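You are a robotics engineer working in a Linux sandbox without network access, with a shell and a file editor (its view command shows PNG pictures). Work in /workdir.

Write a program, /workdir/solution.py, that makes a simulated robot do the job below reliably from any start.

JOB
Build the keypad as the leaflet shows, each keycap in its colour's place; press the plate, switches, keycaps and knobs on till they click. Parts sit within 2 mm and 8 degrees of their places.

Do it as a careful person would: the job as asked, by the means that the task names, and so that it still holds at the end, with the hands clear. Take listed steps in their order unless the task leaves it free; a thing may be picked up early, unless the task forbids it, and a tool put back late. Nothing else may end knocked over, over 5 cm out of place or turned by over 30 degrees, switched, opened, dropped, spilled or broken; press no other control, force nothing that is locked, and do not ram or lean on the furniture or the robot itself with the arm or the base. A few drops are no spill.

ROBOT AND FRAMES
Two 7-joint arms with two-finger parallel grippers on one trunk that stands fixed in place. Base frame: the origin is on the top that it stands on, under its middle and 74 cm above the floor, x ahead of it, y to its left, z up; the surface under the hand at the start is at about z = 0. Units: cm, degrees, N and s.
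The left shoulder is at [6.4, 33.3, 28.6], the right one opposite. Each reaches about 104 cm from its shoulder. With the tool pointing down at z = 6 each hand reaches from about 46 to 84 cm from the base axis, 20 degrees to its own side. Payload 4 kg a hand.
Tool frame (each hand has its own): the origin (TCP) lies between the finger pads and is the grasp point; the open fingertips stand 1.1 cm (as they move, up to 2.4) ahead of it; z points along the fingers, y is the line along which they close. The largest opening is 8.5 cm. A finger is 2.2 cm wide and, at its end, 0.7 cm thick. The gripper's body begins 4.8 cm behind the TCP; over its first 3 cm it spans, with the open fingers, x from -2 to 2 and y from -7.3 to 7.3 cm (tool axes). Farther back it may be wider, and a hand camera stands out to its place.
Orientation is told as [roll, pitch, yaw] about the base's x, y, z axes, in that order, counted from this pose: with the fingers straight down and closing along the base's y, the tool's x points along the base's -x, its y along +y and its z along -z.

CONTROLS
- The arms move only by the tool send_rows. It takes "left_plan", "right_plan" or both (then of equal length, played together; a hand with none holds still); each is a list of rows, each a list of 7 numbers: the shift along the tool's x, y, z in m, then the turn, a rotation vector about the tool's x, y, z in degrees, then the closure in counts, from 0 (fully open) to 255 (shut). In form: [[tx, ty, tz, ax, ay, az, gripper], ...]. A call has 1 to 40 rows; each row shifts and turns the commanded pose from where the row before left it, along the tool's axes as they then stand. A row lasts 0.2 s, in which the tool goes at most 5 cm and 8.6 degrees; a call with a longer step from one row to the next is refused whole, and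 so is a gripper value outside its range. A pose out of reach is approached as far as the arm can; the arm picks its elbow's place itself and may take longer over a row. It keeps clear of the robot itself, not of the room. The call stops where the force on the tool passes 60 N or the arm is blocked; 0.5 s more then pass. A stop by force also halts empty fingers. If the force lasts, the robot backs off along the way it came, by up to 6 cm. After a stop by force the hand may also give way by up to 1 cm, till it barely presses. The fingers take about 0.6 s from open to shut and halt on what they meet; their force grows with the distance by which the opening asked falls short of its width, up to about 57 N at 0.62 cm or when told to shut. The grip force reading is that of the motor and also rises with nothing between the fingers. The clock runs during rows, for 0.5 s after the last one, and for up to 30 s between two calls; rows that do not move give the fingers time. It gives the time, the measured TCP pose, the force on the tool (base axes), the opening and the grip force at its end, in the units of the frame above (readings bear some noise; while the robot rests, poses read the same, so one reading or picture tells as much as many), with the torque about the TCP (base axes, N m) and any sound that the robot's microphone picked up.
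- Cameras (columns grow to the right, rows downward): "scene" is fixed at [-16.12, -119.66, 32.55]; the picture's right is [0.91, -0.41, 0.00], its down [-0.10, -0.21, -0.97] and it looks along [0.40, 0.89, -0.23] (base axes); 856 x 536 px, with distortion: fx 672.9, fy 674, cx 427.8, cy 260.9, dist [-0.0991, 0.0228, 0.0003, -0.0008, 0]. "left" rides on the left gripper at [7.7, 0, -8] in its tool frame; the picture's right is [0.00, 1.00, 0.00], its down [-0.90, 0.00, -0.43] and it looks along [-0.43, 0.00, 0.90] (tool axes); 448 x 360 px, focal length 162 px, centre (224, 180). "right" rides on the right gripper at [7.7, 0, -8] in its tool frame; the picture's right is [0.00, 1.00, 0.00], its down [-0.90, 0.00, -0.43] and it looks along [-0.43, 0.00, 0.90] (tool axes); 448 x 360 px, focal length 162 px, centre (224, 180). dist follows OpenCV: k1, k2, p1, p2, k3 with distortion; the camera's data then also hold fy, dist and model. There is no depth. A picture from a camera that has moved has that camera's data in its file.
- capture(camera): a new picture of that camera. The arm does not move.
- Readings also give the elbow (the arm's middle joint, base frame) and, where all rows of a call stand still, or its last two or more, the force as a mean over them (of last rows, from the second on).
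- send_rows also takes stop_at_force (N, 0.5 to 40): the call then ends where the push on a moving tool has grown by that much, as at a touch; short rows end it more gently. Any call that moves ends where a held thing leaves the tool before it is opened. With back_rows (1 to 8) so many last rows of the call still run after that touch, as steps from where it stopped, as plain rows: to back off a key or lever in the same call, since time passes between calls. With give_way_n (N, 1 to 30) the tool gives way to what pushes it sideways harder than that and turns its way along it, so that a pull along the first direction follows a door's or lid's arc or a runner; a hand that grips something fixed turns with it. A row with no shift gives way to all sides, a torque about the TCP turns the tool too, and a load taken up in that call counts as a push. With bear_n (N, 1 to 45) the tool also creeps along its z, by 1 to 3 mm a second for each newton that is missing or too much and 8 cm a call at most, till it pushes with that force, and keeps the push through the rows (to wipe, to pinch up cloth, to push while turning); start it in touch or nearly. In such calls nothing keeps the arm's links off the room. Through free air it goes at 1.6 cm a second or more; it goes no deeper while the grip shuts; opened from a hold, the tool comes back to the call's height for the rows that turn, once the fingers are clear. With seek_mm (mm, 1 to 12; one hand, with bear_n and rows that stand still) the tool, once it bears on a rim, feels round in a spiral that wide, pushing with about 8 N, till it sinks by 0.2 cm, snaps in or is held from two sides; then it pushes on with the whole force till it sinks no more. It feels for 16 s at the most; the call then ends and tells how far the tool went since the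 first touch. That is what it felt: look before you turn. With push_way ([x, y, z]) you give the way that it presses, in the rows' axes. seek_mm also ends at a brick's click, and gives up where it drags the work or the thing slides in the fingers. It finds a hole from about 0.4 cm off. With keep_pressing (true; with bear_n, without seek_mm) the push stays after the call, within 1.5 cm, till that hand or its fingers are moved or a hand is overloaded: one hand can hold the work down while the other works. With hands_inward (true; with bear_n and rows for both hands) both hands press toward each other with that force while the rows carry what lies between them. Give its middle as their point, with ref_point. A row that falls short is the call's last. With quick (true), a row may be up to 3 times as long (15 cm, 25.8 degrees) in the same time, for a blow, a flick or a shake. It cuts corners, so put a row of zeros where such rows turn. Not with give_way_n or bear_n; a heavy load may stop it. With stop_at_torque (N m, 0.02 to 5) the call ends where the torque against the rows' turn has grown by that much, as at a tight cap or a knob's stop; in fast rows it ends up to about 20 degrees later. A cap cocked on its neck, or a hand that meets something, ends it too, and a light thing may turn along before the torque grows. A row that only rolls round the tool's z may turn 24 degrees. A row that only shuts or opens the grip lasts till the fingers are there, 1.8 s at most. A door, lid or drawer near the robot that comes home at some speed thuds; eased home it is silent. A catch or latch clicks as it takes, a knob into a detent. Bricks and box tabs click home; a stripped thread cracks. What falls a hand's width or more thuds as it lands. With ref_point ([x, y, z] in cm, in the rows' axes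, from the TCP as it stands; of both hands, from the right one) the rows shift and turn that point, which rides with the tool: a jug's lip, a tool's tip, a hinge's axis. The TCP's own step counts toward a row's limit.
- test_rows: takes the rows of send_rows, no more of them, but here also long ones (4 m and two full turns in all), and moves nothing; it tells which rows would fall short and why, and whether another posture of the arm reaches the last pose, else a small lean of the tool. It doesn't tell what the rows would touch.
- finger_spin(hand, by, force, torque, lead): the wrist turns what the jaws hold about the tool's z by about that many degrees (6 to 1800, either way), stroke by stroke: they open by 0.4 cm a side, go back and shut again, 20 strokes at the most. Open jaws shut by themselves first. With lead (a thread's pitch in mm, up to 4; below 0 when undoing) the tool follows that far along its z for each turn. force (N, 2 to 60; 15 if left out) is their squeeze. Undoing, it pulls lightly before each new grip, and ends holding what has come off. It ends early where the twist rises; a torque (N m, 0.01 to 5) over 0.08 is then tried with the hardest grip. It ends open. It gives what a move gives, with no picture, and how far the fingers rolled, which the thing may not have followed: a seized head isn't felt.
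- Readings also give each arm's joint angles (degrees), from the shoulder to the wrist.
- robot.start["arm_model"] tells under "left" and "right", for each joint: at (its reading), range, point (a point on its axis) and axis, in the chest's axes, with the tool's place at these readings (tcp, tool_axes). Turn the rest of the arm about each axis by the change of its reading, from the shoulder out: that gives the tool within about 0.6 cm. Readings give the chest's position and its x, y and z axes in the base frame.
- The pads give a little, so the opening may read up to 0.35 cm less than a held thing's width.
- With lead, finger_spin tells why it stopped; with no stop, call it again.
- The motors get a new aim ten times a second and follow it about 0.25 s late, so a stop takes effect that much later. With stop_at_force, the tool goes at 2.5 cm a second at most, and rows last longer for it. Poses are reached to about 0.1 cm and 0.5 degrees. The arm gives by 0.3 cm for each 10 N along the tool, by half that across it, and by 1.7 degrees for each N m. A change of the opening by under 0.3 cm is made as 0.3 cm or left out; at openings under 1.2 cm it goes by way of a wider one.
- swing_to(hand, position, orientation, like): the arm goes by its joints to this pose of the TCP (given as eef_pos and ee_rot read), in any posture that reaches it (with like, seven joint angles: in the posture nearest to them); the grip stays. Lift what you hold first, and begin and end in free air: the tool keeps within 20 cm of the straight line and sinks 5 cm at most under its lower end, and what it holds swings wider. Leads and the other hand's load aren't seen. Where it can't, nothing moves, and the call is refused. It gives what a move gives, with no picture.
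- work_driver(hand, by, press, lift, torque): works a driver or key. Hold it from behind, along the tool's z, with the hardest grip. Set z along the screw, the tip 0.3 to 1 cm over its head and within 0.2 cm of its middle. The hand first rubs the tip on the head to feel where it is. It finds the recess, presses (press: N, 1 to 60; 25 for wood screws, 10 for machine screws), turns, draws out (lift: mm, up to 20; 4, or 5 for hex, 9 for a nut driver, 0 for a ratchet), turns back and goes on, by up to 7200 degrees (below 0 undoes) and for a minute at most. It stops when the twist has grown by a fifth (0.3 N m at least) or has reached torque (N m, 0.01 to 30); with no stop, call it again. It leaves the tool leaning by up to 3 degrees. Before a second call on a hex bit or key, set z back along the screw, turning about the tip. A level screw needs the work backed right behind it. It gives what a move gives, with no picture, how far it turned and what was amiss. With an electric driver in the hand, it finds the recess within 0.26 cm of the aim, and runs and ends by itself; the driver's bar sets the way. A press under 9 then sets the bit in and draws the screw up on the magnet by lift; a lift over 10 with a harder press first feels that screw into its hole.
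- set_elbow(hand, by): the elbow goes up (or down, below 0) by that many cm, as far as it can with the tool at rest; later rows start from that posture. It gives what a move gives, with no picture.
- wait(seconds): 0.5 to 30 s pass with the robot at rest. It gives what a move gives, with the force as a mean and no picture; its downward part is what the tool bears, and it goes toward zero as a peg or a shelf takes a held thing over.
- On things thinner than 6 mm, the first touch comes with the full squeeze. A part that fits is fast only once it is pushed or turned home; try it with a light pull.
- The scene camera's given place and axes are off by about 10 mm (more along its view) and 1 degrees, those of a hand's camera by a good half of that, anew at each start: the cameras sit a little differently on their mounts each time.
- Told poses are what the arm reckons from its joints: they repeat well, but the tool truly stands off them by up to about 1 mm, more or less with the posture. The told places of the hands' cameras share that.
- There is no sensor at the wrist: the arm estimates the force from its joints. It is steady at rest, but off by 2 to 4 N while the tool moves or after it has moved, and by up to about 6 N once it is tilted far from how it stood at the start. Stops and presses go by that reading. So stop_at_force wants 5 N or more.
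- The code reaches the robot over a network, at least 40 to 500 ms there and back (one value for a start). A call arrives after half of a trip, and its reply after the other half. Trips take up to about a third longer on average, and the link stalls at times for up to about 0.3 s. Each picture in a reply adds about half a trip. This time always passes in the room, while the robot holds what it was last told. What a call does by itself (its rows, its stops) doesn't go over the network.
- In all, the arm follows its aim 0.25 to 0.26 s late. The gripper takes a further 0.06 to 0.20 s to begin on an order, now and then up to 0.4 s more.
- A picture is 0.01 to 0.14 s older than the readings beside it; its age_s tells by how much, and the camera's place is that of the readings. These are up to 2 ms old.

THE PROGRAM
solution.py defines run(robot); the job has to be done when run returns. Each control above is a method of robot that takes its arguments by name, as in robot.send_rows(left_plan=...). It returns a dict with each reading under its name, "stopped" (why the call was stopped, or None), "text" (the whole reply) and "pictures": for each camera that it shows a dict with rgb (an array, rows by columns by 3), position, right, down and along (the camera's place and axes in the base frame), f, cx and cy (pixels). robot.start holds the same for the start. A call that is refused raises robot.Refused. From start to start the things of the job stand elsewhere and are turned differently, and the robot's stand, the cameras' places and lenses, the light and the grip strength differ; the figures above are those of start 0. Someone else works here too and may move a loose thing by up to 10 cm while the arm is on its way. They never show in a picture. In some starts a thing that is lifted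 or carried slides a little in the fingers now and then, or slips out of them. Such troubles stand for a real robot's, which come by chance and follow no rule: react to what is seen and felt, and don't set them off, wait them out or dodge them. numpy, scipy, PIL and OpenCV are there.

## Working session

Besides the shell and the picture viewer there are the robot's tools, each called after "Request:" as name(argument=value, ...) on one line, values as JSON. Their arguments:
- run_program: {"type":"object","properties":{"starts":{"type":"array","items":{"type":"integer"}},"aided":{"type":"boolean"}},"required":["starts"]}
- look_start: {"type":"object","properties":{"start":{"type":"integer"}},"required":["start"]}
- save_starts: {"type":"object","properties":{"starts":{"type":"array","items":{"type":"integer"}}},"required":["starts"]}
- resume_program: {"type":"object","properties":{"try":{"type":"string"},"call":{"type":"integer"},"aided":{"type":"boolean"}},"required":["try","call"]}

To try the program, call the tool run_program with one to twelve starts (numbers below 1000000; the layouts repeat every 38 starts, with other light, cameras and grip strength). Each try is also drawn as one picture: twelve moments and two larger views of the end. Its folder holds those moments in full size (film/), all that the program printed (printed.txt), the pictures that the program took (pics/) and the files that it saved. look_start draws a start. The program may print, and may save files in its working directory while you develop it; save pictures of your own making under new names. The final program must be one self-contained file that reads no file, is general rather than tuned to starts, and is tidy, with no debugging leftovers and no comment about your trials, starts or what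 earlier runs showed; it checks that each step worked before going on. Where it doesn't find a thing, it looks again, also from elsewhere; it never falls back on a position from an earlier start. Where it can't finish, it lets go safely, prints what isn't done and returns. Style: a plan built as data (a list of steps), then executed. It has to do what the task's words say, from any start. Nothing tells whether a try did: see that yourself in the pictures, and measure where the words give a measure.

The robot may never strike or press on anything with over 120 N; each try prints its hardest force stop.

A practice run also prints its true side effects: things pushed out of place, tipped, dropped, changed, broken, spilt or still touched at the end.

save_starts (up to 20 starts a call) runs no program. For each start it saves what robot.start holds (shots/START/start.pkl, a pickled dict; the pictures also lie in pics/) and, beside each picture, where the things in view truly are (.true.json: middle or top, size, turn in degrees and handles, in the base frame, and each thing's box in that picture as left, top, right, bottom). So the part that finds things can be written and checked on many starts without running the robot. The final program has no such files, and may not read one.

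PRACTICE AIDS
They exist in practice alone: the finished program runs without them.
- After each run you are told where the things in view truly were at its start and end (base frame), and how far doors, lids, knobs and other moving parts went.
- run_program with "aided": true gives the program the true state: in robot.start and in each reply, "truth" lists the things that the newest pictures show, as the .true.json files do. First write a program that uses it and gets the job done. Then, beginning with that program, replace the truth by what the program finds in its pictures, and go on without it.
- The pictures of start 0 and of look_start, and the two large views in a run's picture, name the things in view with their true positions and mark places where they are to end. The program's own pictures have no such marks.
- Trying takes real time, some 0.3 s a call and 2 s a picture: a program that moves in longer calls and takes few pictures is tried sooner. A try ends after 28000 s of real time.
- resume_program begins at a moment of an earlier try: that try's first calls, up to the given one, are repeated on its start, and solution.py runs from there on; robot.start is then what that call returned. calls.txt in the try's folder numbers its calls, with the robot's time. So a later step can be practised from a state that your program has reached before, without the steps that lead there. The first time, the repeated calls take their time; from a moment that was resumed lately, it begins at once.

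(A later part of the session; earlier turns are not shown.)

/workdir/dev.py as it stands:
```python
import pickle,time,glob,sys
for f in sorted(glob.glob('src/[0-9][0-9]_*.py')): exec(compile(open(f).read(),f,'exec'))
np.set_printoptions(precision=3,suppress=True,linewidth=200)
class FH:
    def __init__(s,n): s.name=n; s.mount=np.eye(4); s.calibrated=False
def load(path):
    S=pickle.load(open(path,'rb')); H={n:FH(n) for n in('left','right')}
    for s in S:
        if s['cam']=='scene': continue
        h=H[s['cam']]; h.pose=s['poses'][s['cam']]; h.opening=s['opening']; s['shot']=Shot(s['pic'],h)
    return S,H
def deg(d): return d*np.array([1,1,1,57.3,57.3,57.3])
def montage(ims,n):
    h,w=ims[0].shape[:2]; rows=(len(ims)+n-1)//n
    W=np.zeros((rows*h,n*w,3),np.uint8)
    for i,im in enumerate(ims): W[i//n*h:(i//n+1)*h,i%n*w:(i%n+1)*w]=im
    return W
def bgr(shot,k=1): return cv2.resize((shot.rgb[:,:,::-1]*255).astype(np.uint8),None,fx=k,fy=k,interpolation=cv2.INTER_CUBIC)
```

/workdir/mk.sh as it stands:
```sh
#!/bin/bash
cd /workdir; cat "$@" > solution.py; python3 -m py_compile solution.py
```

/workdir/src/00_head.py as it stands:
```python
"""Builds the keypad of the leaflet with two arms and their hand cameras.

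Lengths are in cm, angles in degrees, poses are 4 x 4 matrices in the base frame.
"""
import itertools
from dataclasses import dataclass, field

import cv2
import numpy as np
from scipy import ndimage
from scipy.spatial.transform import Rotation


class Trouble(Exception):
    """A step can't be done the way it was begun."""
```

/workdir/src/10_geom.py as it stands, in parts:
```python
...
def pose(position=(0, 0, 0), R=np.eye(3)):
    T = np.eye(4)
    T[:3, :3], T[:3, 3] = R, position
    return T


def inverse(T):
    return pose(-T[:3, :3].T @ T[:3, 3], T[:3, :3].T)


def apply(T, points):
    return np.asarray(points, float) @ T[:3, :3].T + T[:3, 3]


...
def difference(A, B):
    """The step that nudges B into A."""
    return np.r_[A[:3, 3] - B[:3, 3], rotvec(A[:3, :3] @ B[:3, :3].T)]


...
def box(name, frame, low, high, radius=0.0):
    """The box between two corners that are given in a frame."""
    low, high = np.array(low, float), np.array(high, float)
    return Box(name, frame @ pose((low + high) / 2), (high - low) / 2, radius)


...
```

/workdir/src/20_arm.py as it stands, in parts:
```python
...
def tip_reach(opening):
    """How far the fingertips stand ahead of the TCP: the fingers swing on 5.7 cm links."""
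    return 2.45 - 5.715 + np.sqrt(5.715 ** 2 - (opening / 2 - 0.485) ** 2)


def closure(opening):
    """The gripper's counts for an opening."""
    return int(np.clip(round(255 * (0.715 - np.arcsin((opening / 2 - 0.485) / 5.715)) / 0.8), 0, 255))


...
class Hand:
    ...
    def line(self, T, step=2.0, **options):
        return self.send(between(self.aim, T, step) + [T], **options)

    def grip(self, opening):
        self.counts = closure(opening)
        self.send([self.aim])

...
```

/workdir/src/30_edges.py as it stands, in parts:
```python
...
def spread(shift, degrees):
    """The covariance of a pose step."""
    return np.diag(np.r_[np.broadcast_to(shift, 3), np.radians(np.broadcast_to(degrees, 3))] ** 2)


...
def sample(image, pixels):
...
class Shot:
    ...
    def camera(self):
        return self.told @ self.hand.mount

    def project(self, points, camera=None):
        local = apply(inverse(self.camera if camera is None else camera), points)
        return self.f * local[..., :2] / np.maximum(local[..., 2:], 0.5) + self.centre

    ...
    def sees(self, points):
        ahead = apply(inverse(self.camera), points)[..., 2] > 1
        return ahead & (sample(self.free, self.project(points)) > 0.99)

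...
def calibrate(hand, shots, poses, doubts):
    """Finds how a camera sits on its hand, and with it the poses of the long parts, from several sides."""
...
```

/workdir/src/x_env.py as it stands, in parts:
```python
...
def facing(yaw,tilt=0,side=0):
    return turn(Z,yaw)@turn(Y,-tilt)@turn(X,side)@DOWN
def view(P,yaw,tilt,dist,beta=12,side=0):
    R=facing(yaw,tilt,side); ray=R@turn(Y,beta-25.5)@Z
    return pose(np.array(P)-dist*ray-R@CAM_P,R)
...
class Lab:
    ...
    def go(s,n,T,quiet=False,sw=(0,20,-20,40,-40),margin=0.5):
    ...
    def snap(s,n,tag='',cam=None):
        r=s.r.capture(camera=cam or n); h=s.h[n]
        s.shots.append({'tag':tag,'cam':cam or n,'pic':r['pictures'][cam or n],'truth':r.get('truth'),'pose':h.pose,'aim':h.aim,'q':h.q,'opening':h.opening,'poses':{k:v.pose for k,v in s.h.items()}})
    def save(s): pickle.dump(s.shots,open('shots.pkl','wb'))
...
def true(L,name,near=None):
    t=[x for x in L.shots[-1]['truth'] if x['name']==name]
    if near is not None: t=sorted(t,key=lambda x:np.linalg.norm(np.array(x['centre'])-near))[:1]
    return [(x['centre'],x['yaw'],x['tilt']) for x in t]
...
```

View /workdir/tmp/m.png

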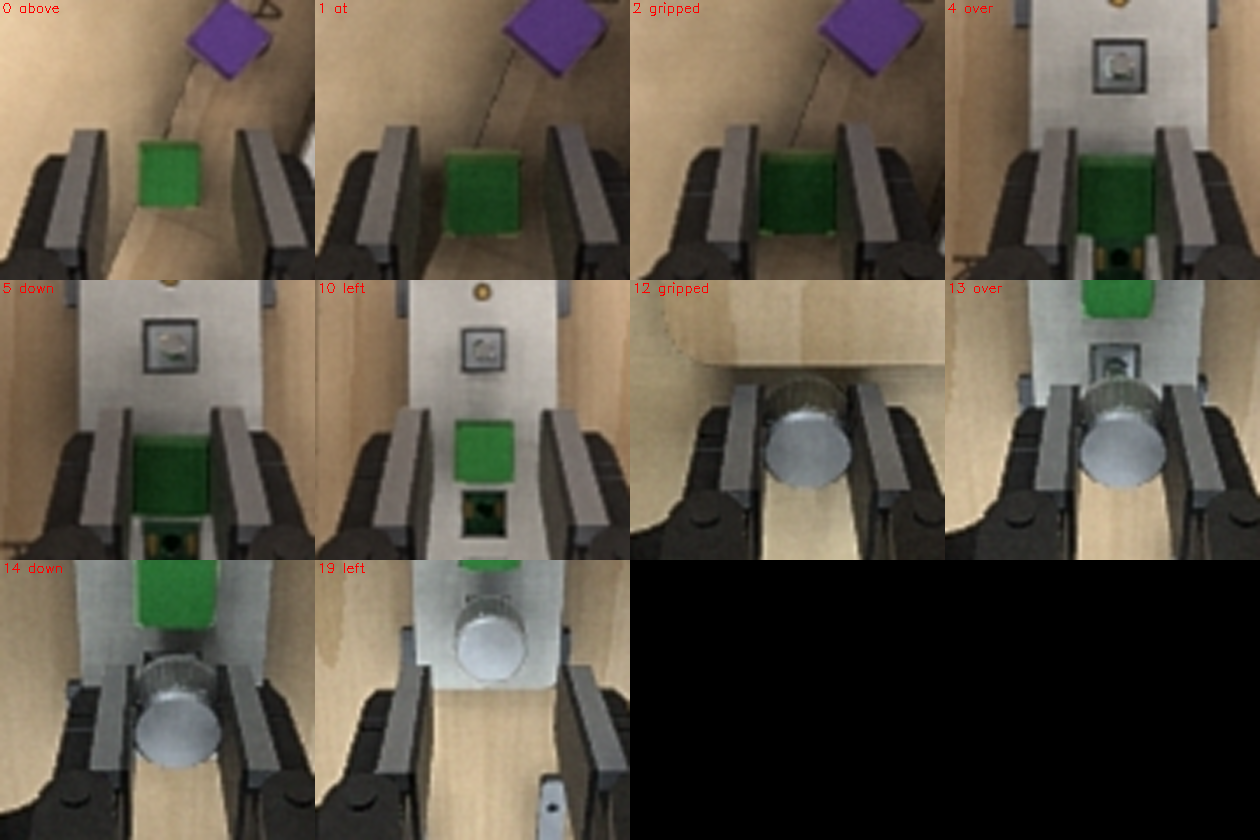

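```bash
cd /workdir
cat > tmp/a.py <<'E'
from dev import *
for run,idx in (('011',range(6)),('012',range(6,14)),('013',range(14,20))):
    S,H=load(f'runs/{run}_start0/shots.pkl')
    print(run)
    for i in idx: print('  ',S[i]['tag'],np.round(S[i]['pose'][:3,3],2),np.round(S[i]['aim'][:3,3],2),np.round(np.degrees(S[i]['q']),1))
E
./py tmp/a.py; grep -n "" runs/012_start0/calls.txt | tail -8
```

```text
011
    [ 21.72 -44.19   5.21] [ 21.72 -44.19   5.21] [-86.6  38.3 -45.7 139.3  29.   28.6 107.1]
    [ 21.73 -44.19   5.19] [ 21.73 -44.19   5.19] [-86.6  38.4 -45.7 139.3  29.   28.6 107.2]
    [ 21.74 -44.19   5.16] [ 21.74 -44.19   5.16] [-86.6  38.6 -45.7 139.2  29.   28.7 107.2]
    [ 21.74 -44.17   5.05] [ 21.74 -44.17   5.05] [-86.5  38.8 -45.5 139.2  29.2  28.5 107.2]
    [ 21.74 -44.18   5.04] [ 21.74 -44.18   5.04] [-86.6  39.  -45.5 139.1  29.2  28.6 107.3]
    [ 21.71 -44.15   6.74] [ 21.74 -44.18   8.04] [-89.7  36.  -49.8 138.9  26.4  31.5 108.7]
012
   left [ 21.79 -37.7    8.7 ] [ 21.7  -37.68   8.67] [ 81.   68.7  18.8  29.8 -19.1  79.1  18.5]
    [ 21.7  -37.78   6.4 ] [ 21.7  -37.78   6.4 ] [ 81.2  69.8  18.4  31.7 -19.   76.1  18.8]
    [ 21.67 -37.78   6.28] [ 21.67 -37.78   6.28] [ 81.3  69.5  18.3  32.8 -19.   75.1  19.1]
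    [ 21.68 -37.79   6.27] [ 21.68 -37.79   6.27] [ 81.3  69.5  18.3  32.8 -19.   75.   19.1]
    [ 21.7  -37.86   6.27] [ 21.7  -37.86   6.27] [ 81.3  69.5  18.2  32.7 -19.   75.   19.1]
    [ 21.71 -37.89   6.26] [ 21.71 -37.89   6.26] [ 81.4  69.3  18.2  33.1 -18.9  74.6  19.1]
    [ 21.72 -37.9    6.25] [ 21.72 -37.9    6.25] [ 81.3  69.3  18.1  33.2 -18.9  74.5  19.1]
   done [ 21.77 -37.72   6.31] [ 21.72 -37.9    9.25] [ 81.1  69.5  17.7  32.6 -18.3  75.3  18.9]
013
   down [ 21.64 -34.93   6.48] [ 21.64 -34.93   6.48] [ 81.3  65.7  15.5  40.6 -15.4  72.9  19.2]
    [ 21.66 -34.94   6.46] [ 21.66 -34.94   6.46] [ 81.3  65.7  15.5  40.6 -15.3  72.8  19.2]
    [ 21.66 -34.95   6.45] [ 21.66 -34.95   6.45] [ 81.3  65.7  15.4  40.6 -15.3  72.8  19.2]
    [ 21.67 -34.96   6.45] [ 21.67 -34.96   6.45] [ 81.3  65.8  15.4  40.6 -15.3  72.8  19.2]
    [ 21.68 -34.96   6.34] [ 21.68 -34.96   6.34] [ 81.3  65.8  15.3  40.7 -15.2  72.6  19.2]
   left [ 21.69 -34.93  10.04] [ 21.68 -34.96  11.34] [ 80.9  63.8  15.1  38.  -14.5  77.2  18.6]
95:95 161.4 s send_rows
96:96 161.6 s capture
97:97 163.8 s send_rows
98:98 164.0 s capture
99:99 166.3 s send_rows
100:100 166.4 s capture
101:101 167.7 s send_rows
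102:102 167.8 s capture
```

```bash
cd /workdir
cat t8.py | head -40; python3 - <<'E'
import pickle,numpy as np
s=pickle.load(open('/workdir/shots/0/start.pkl','rb'))
for n in('left','right'): print(s['arm_model'][n]['range'])
E
cat > tmp/a.py <<'E'
import json,glob,numpy as np
allp=[]
for n in range(38):
    th={}
    for f in glob.glob(f'shots/{n}/pics/*.true.json'):
        for t in json.load(open(f))['things']: th[(t['name'],tuple(t['centre']))]=t
    P=[t for t in th.values() if t['name'] in('key switch','square keycap','encoder knob')]
    C=np.array([t['centre'] for t in P]); D=np.linalg.norm(C[:,None,:2]-C[None,:,:2],axis=2)+99*np.eye(len(C))
    print(n,len(P),round(D.min(),1),end=' | ')
    for t in P: allp.append((n,t['name'],*t['centre'],t['yaw'],t['tilt']))
import pickle; pickle.dump(allp,open('tmp/allparts.pkl','wb'))
E
./py tmp/a.py
```

```text
exec(open('dev.py').read())
for st in (0,19):
 for n in('right','left'):
    S,H=load(f'runs/006_start{st}/shots.pkl')
    A=[s for s in S if s['cam']==n and s['tag']!='fingers']
    M=np.vstack([np.c_[s['pose'][:3,:3],np.eye(3)] for s in A]); b=np.concatenate([s['shot'].told[:3,3]-s['pose'][:3,3] for s in A])
    x=np.linalg.lstsq(M,b,rcond=None)[0]; print(st,n,'tool',x[:3],'world',x[3:],'res',(b-M@x).reshape(-1,3).std(0))
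    if st==0:
      nom=pose(x[:3],turn(Y,-25.48)@turn(Z,90))
      for s in A[:14]:
        print('   ',np.round(s['pose'][:3,3]),'cam-eef',np.round(deg(difference(s['shot'].told@inverse(nom),s['pose'])),2),'cam-aim',np.round(deg(difference(s['shot'].told@inverse(nom),s['aim'])),2))
[[-175.0, 175.0], [-126.0, 126.0], [-175.0, 175.0], [2.0, 145.0], [-175.0, 175.0], [-117.0, 117.0], [-175.0, 175.0]]
[[-175.0, 175.0], [-126.0, 126.0], [-175.0, 175.0], [2.0, 145.0], [-175.0, 175.0], [-117.0, 117.0], [-175.0, 175.0]]
0 12 4.1 | 1 14 3.0 | 2 14 5.5 | 3 14 3.7 | 4 14 6.6 | 5 14 5.9 | 6 14 4.1 | 7 14 3.9 | 8 14 3.9 | 9 14 3.5 | 10 13 5.3 | 11 14 4.0 | 12 13 5.6 | 13 14 2.8 | 14 14 4.2 | 15 14 4.2 | 16 14 4.6 | 17 12 5.1 | 18 13 3.7 | 19 14 3.2 | 20 13 4.1 | 21 13 4.2 | 22 14 3.4 | 23 14 3.6 | 24 14 2.7 | 25 14 4.2 | 26 14 4.6 | 27 14 3.5 | 28 13 4.6 | 29 14 5.3 | 30 13 3.5 | 31 13 4.4 | 32 14 3.7 | 33 14 2.5 | 34 14 4.2 | 35 13 4.2 | 36 13 4.8 | 37 14 4.3 | 
```

```bash
cd /workdir && cat t7.py | head -50; cat > tmp/a.py <<'E'
from dev import *
S,H=load('runs/006_start0/shots.pkl')
G={'circuit board':pose((31.3,-30.4,2.2)),'plate':pose((31.3,-55.6,2.2)),'case':pose((21.7,-43,1.0))}
D={k:spread((0.3,0.3,0.04),(0.1,0.1,1)) for k in G}
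M={}
for n in H:
    P,sg=calibrate(H[n],[s['shot'] for s in S if s['cam']==n and s['tag'] in('cal','survey')],G,D)
    M[n]=H[n].mount; print(n,deg(difference(M[n],np.eye(4))),len(sg))
    for k in P: print('  ',k,deg(difference(P[k],G[k])))
pickle.dump(M,open('tmp/mount0.pkl','wb'))
E
./py tmp/a.py
```

```text
exec(open('dev.py').read())
P0={'circuit board':pose((31.3,-30.4,2.2)),'plate':pose((31.3,-55.6,2.2)),'case':pose((21.7,-43,1.))}
for st in (0,19):
 for n in('right','left'):
  for mode in('cam','eef','mix'):
    S,H=load(f'runs/006_start{st}/shots.pkl')
    A=[s for s in S if s['cam']==n]
    N=[inverse(s['pose'])@s['shot'].told for s in A]; D=np.array([difference(x,N[0]) for x in N]); nom=nudged(N[0],np.median(D,0))
    if mode=='cam':
        print(st,n,'nominal',nom[:3,3],'sd',deg(D.std(0)))
        for s in A:
            if s['tag']=='fingers' and st==0: print('     ',s['shot'].told[:3,3],s['pose'][:3,3],deg(difference(s['shot'].told,s['aim']@nom)))
    for s in A:
        if mode=='eef': s['shot'].told=s['pose']@nom
        if mode=='mix': s['shot'].told=nudged(s['shot'].told,difference(s['pose']@nom,s['shot'].told)/2)
    shots=[s['shot'] for s in A if s['tag'] in('cal','survey')]
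    P2,ss=calibrate(H[n],shots,P0,{k:spread((0.5,.5,.3),(.2,.2,1.5)) for k in P0})
    r=[]
    for sh in shots:
        sh.free=sh.unhidden()
        for k in P0:
            e=rim_edges(sh,P2[k],RIMS[k],2.5,lambda p:np.zeros(len(p),bool))
            if e: r+=list(e[2][e[3]>.5])
    print('  ',mode,'mad',np.median(np.abs(r)).round(3),'mount',deg(difference(H[n].mount,np.eye(4))),[np.round(deg(difference(P2[k],P0[k]))[:3],2) for k in P0])
left [-0.505  0.428 -0.658  0.27   0.426  0.021] 29
   circuit board [ 0.06  -0.057 -0.021 -0.017  0.014 -0.011]
   plate [ 0.061 -0.022  0.007  0.119  0.007  0.05 ]
   case [ 0.054 -0.088 -0.03  -0.047 -0.028 -0.03 ]
right [-0.265  0.086 -0.041  0.439  0.236  0.1  ] 53
   circuit board [-0.029  0.     0.009  0.027 -0.143 -0.04 ]
   plate [-0.04  -0.034  0.034  0.009 -0.093  0.008]
   case [-0.06  -0.014  0.005 -0.067 -0.29   0.011]
```

```bash
cd /workdir && cat > src/x5.py <<'E'
def run(robot):
    L=Lab(robot); l,r=L.h['left'],L.h['right']; r.counts=closure(2.6); l.counts=closure(3)
    l.grip(8.5); r.grip(8.5)
    L.env=[b for b in L.env if b.name!='pcb']+[box('pad',np.eye(4),(19,-54,0),(24,-32,5.3))]
    for P,yaw,tilt,d in (((31,-24,1),0,0,14),((31,-24,1),90,0,14),((31,-36,1),90,-10,14),((22,-21,1),0,0,14),((22,-21,1),90,0,14),((22,-30,1),0,20,13),((22,-30,1),180,10,14),((31,-24,1),0,30,10)):
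        if L.go('left',view(P,yaw,tilt,d),quiet=True): L.snap('left','kit')
    L.go('left',pose((25,5,22),facing(90)))
    for P,yaw,tilt,d in (((31,-50,1),180,0,14),((31,-62,1),90,0,14),((31,-50,1),90,0,14),((22,-55,1),90,0,15),((22,-55,1),180,10,14),((31,-37,1),90,0,14),((31,-56,1),0,30,10),((25,-72,1),180,0,16)):
        if L.go('right',view(P,yaw,tilt,d),quiet=True): L.snap('right','kit')
    for yaw in (0,180,200,160,330):
        if L.go('right',view((23.9,-76.8,1),yaw,25,10,beta=0),quiet=True): L.snap('right','knob')
    L.save()
E
./mk.sh src/00_head.py src/10_geom.py src/20_arm.py src/x_env.py src/x5.py; tail -2 runs/013_start0/calls.txt
```

```text
153 240.8 s send_rows
154 240.9 s capture
```

Request:
resume_program(try="013_start0", call=153, aided=true)

```text
start 0: the program ran to its end; ended at 327 s after 34 calls; force stops 0; side effects: none; picture: runs/014_start0/film.png
truly, at the start (base frame, cm): keypad circuit board middle [31.3, -30.4, 3.5], turned -90.0 degrees; switch plate middle [31.3, -55.6, 2.5], turned -90.0 degrees; key switch middle [22.6, -8.4, 0.9], turned 20.0 degrees; key switch middle [18.9, -29.4, 1.9], turned -61.0 degrees; key switch middle [33.1, -15.6, 1.9], turned 161.0 degrees; key switch middle [26.3, -18.1, 1.9], turned -70.0 degrees; square keycap middle [16.5, -49.7, 1.6], turned -68.0 degrees; square keycap middle [14.2, -68.0, 0.9], turned 16.0 degrees; square keycap middle [27.2, -66.4, 1.6], turned -36.0 degrees; square keycap middle [28.3, -41.0, 1.6], turned 159.0 degrees; square keycap middle [16.6, -45.6, 1.6], turned 161.0 degrees; square keycap middle [16.7, -73.8, 1.6], turned 13.0 degrees; encoder knob middle [32.2, -9.3, 0.9], turned 77.0 degrees; encoder knob middle [23.9, -76.8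, 1.0], turned -179.0 degrees; keypad leaflet middle [45.4, -43.7, 13.3], turned -90.0 degrees; badge tin middle [27.0, -3.0, 0.9], turned -100.0 degrees
truly, at the end (base frame, cm): keypad circuit board middle [21.7, -43.2, 3.5], turned -90.0 degrees; switch plate middle [21.7, -43.1, 2.6], turned -90.0 degrees; key switch middle [22.6, -8.4, 0.9], turned 20.0 degrees; key switch middle [21.7, -37.9, 3.0], turned -90.0 degrees; key switch middle [33.1, -15.7, 1.9], turned 161.0 degrees; key switch middle [26.3, -18.2, 1.9], turned -70.0 degrees; square keycap middle [21.7, -37.9, 4.1], turned -90.0 degrees; square keycap middle [14.2, -68.0, 0.9], turned 16.0 degrees; square keycap middle [27.2, -66.5, 1.6], turned -36.0 degrees; square keycap middle [28.3, -41.1, 1.6], turned 159.0 degrees; square keycap middle [16.6, -45.7, 1.6], turned 161.0 degrees; square keycap middle [16.7, -73.9, 1.6], turned 13.0 degrees; encoder knob middle [21.7, -35.0, 4.4], turned 78.0 degrees; encoder knob middle [23.9, -76.8, 1.0], turned -179.0 degrees; address label middle [19.8, -85.5, 7.5], turned -90.0 degrees; label feeder middle [24.6, -85.5, 3.8], turned -90.0 degrees
keys ['stopped', 'text', 't', 'chest position', 'chest axes', 'truth', 'pictures', 'arm_model']
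no posture left [ 24.8 -30.    7. ]
left t 283.3 [25.  5. 22.] err [ 0.03 -0.06  0.04 -0.1   0.   -0.2 ] dq [22.  0. 25.  1. -5.  0.  6.]
no posture right [ 26.5 -76.8   3.4]
no posture right [ 21.3 -76.8   3.4]
no posture right [ 21.4 -77.7   3.4]
no posture right [ 21.4 -75.9   3.4]
no posture right [ 26.2 -78.1   3.4]
```

```bash
cd /workdir && cat > tmp/a.py <<'E'
from dev import *
S,H=load('runs/014_start0/shots.pkl')
M=pickle.load(open('tmp/mount0.pkl','rb'))
for n in H: H[n].mount=M[n]; H[n].calibrated=True
def ortho(sh,z,x0,x1,y0,y1,k):
    xs=np.arange(x1,x0,-1/k); ys=np.arange(y1,y0,-1/k)
    P=np.stack([*np.meshgrid(xs,ys,indexing='ij'),np.full((len(xs),len(ys)),z)],-1)
    return (sample(sh.rgb,sh.project(P))*sh.sees(P)[...,None])[...,::-1]*255
def grid(im,x0,x1,y0,y1,k):
    im=im.astype(np.uint8).copy()
    for x in range(int(np.ceil(x0)),int(x1)+1):
        v=int((x1-x)*k); cv2.line(im,(0,v),(8,v),(0,0,255)); 
        if x%2==0: cv2.putText(im,str(x),(10,v+4),0,.35,(0,0,255))
    for y in range(int(np.ceil(y0)),int(y1)+1):
        u=int((y1-y)*k); cv2.line(im,(u,0),(u,8),(0,0,255)); 
        if y%2==0: cv2.putText(im,str(y),(u-10,20),0,.35,(0,0,255))
    return im
for i,s in enumerate(S): print(i,s['shot'].camera[:3,3])
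k=22
ims=[grid(ortho(S[i]['shot'],z,14,37,y1-30,y1,k),14,37,y1-30,y1,k) for i,z,y1 in ((0,2.2,-10),(3,1.6,-10),(8,2.2,-44),(11,1.6,-44))]
cv2.imwrite('tmp/m.png',montage(ims,2))
E
./py tmp/a.py
```

```text
0 [ 27.866 -24.596  15.407]
1 [ 31.575 -27.156  15.319]
2 [ 31.618 -36.716  15.638]
3 [ 18.821 -21.592  15.36 ]
4 [ 22.545 -24.226  15.378]
5 [ 27.716 -29.567  14.516]
6 [ 23.851 -24.617   8.815]
7 [ 34.07  -49.765  14.754]
8 [ 31.175 -65.19   14.745]
9 [ 31.175 -53.15   14.745]
10 [ 22.205 -58.45   15.675]
11 [ 27.384 -54.745  13.973]
12 [ 31.255 -40.27   14.734]
13 [ 24.065 -56.325   8.415]
14 [ 28.5   -71.735  16.684]
```

View /workdir/tmp/m.png

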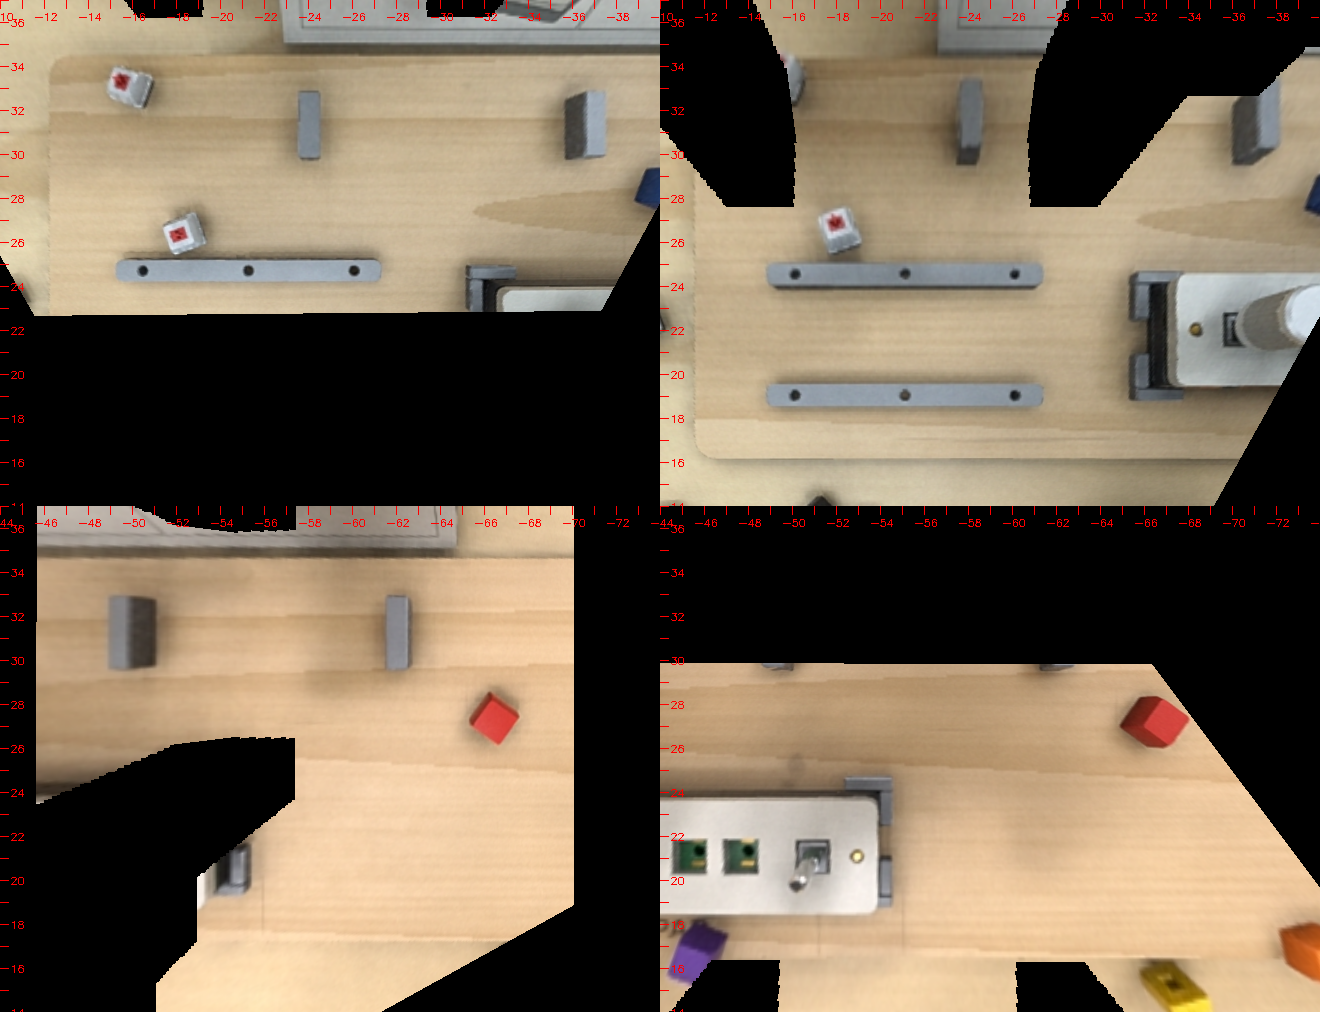

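```bash
cd /workdir && cat > tmp/a.py <<'E'
from dev import *
def wire(im,sh,T,lo,hi,k,col=(0,0,255)):
    C=np.array(list(itertools.product(*zip(lo,hi)))); p=(sh.project(apply(T,C))+0.5)*k
    if (apply(inverse(sh.camera),apply(T,C))[:,2]<1).any(): return
    for i in range(8):
        for j in range(i):
            if bin(i^j).count('1')==1: cv2.line(im,tuple((p[i]*8).astype(int)),tuple((p[j]*8).astype(int)),col,1,cv2.LINE_AA,3)
M=pickle.load(open('tmp/mount0.pkl','rb'))
S,H=load('runs/014_start0/shots.pkl')
for n in H: H[n].mount=M[n]; H[n].calibrated=True
K=pose((21.72,-43.12,0))
B=[((-5.7,-32,0),(13.3,32,1))]+[((8,y-.5,1),(11.2,y+.5,2.2)) for y in(-18.9,-6.3,6.3,18.9)]+[((x-.5,15.8,1),(x+.5,28.4,1.5)) for x in(-2.8,2.8)]
for a in(1,-1):
  for b in(1,-1): B+=[((2.4*a,9.2*b,1),(3*a,11.5*b,1.7)),((0.9*a,10.9*b,1),(3*a,11.5*b,1.7))]
ims=[]
for i,(u,v) in ((5,(100,40)),(11,(110,40)),(1,(120,20))):
    sh=S[i]['shot']; im=bgr(sh,3)
    for lo,hi in B: wire(im,sh,K,lo,hi,3)
    ims.append(im[v*3:v*3+500,u*3:u*3+660])
S,H=load('runs/006_start0/shots.pkl')
for n in H: H[n].mount=M[n]
for i in (48,49,50):
    sh=S[i]['shot']; im=bgr(sh,2); T=S[i]['poses']['left']; w=2.8; tip=tip_reach(w); inner=w/2
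    G=[((-3.8,-4.2,-14.2),(3.8,4.2,-8)),((6.6,-1.4,-10.6),(9.8,1.4,-7.5)),((0,-5,-17),(8,5,-14.2)),((-5.5,-2,-11),(0,2,-8)),((-2,-min(7.3,inner+5.2),-9),(2,min(7.3,inner+5.2),-4.8)),((-2,-inner-3.1,tip-7.2),(2,inner+3.1,tip-4.6)),((-1.4,-inner-1.9,tip-4.6),(1.4,inner+1.9,tip-3)),((-1.1,-inner-.75,tip-3.2),(1.1,inner+.75,tip))]
    for lo,hi in G: wire(im,sh,T,lo,hi,2)
    ims.append(im[20:520,120:780])
cv2.imwrite('tmp/m.png',montage(ims,2))
E
./py tmp/a.py
```

```text
(no output)
```

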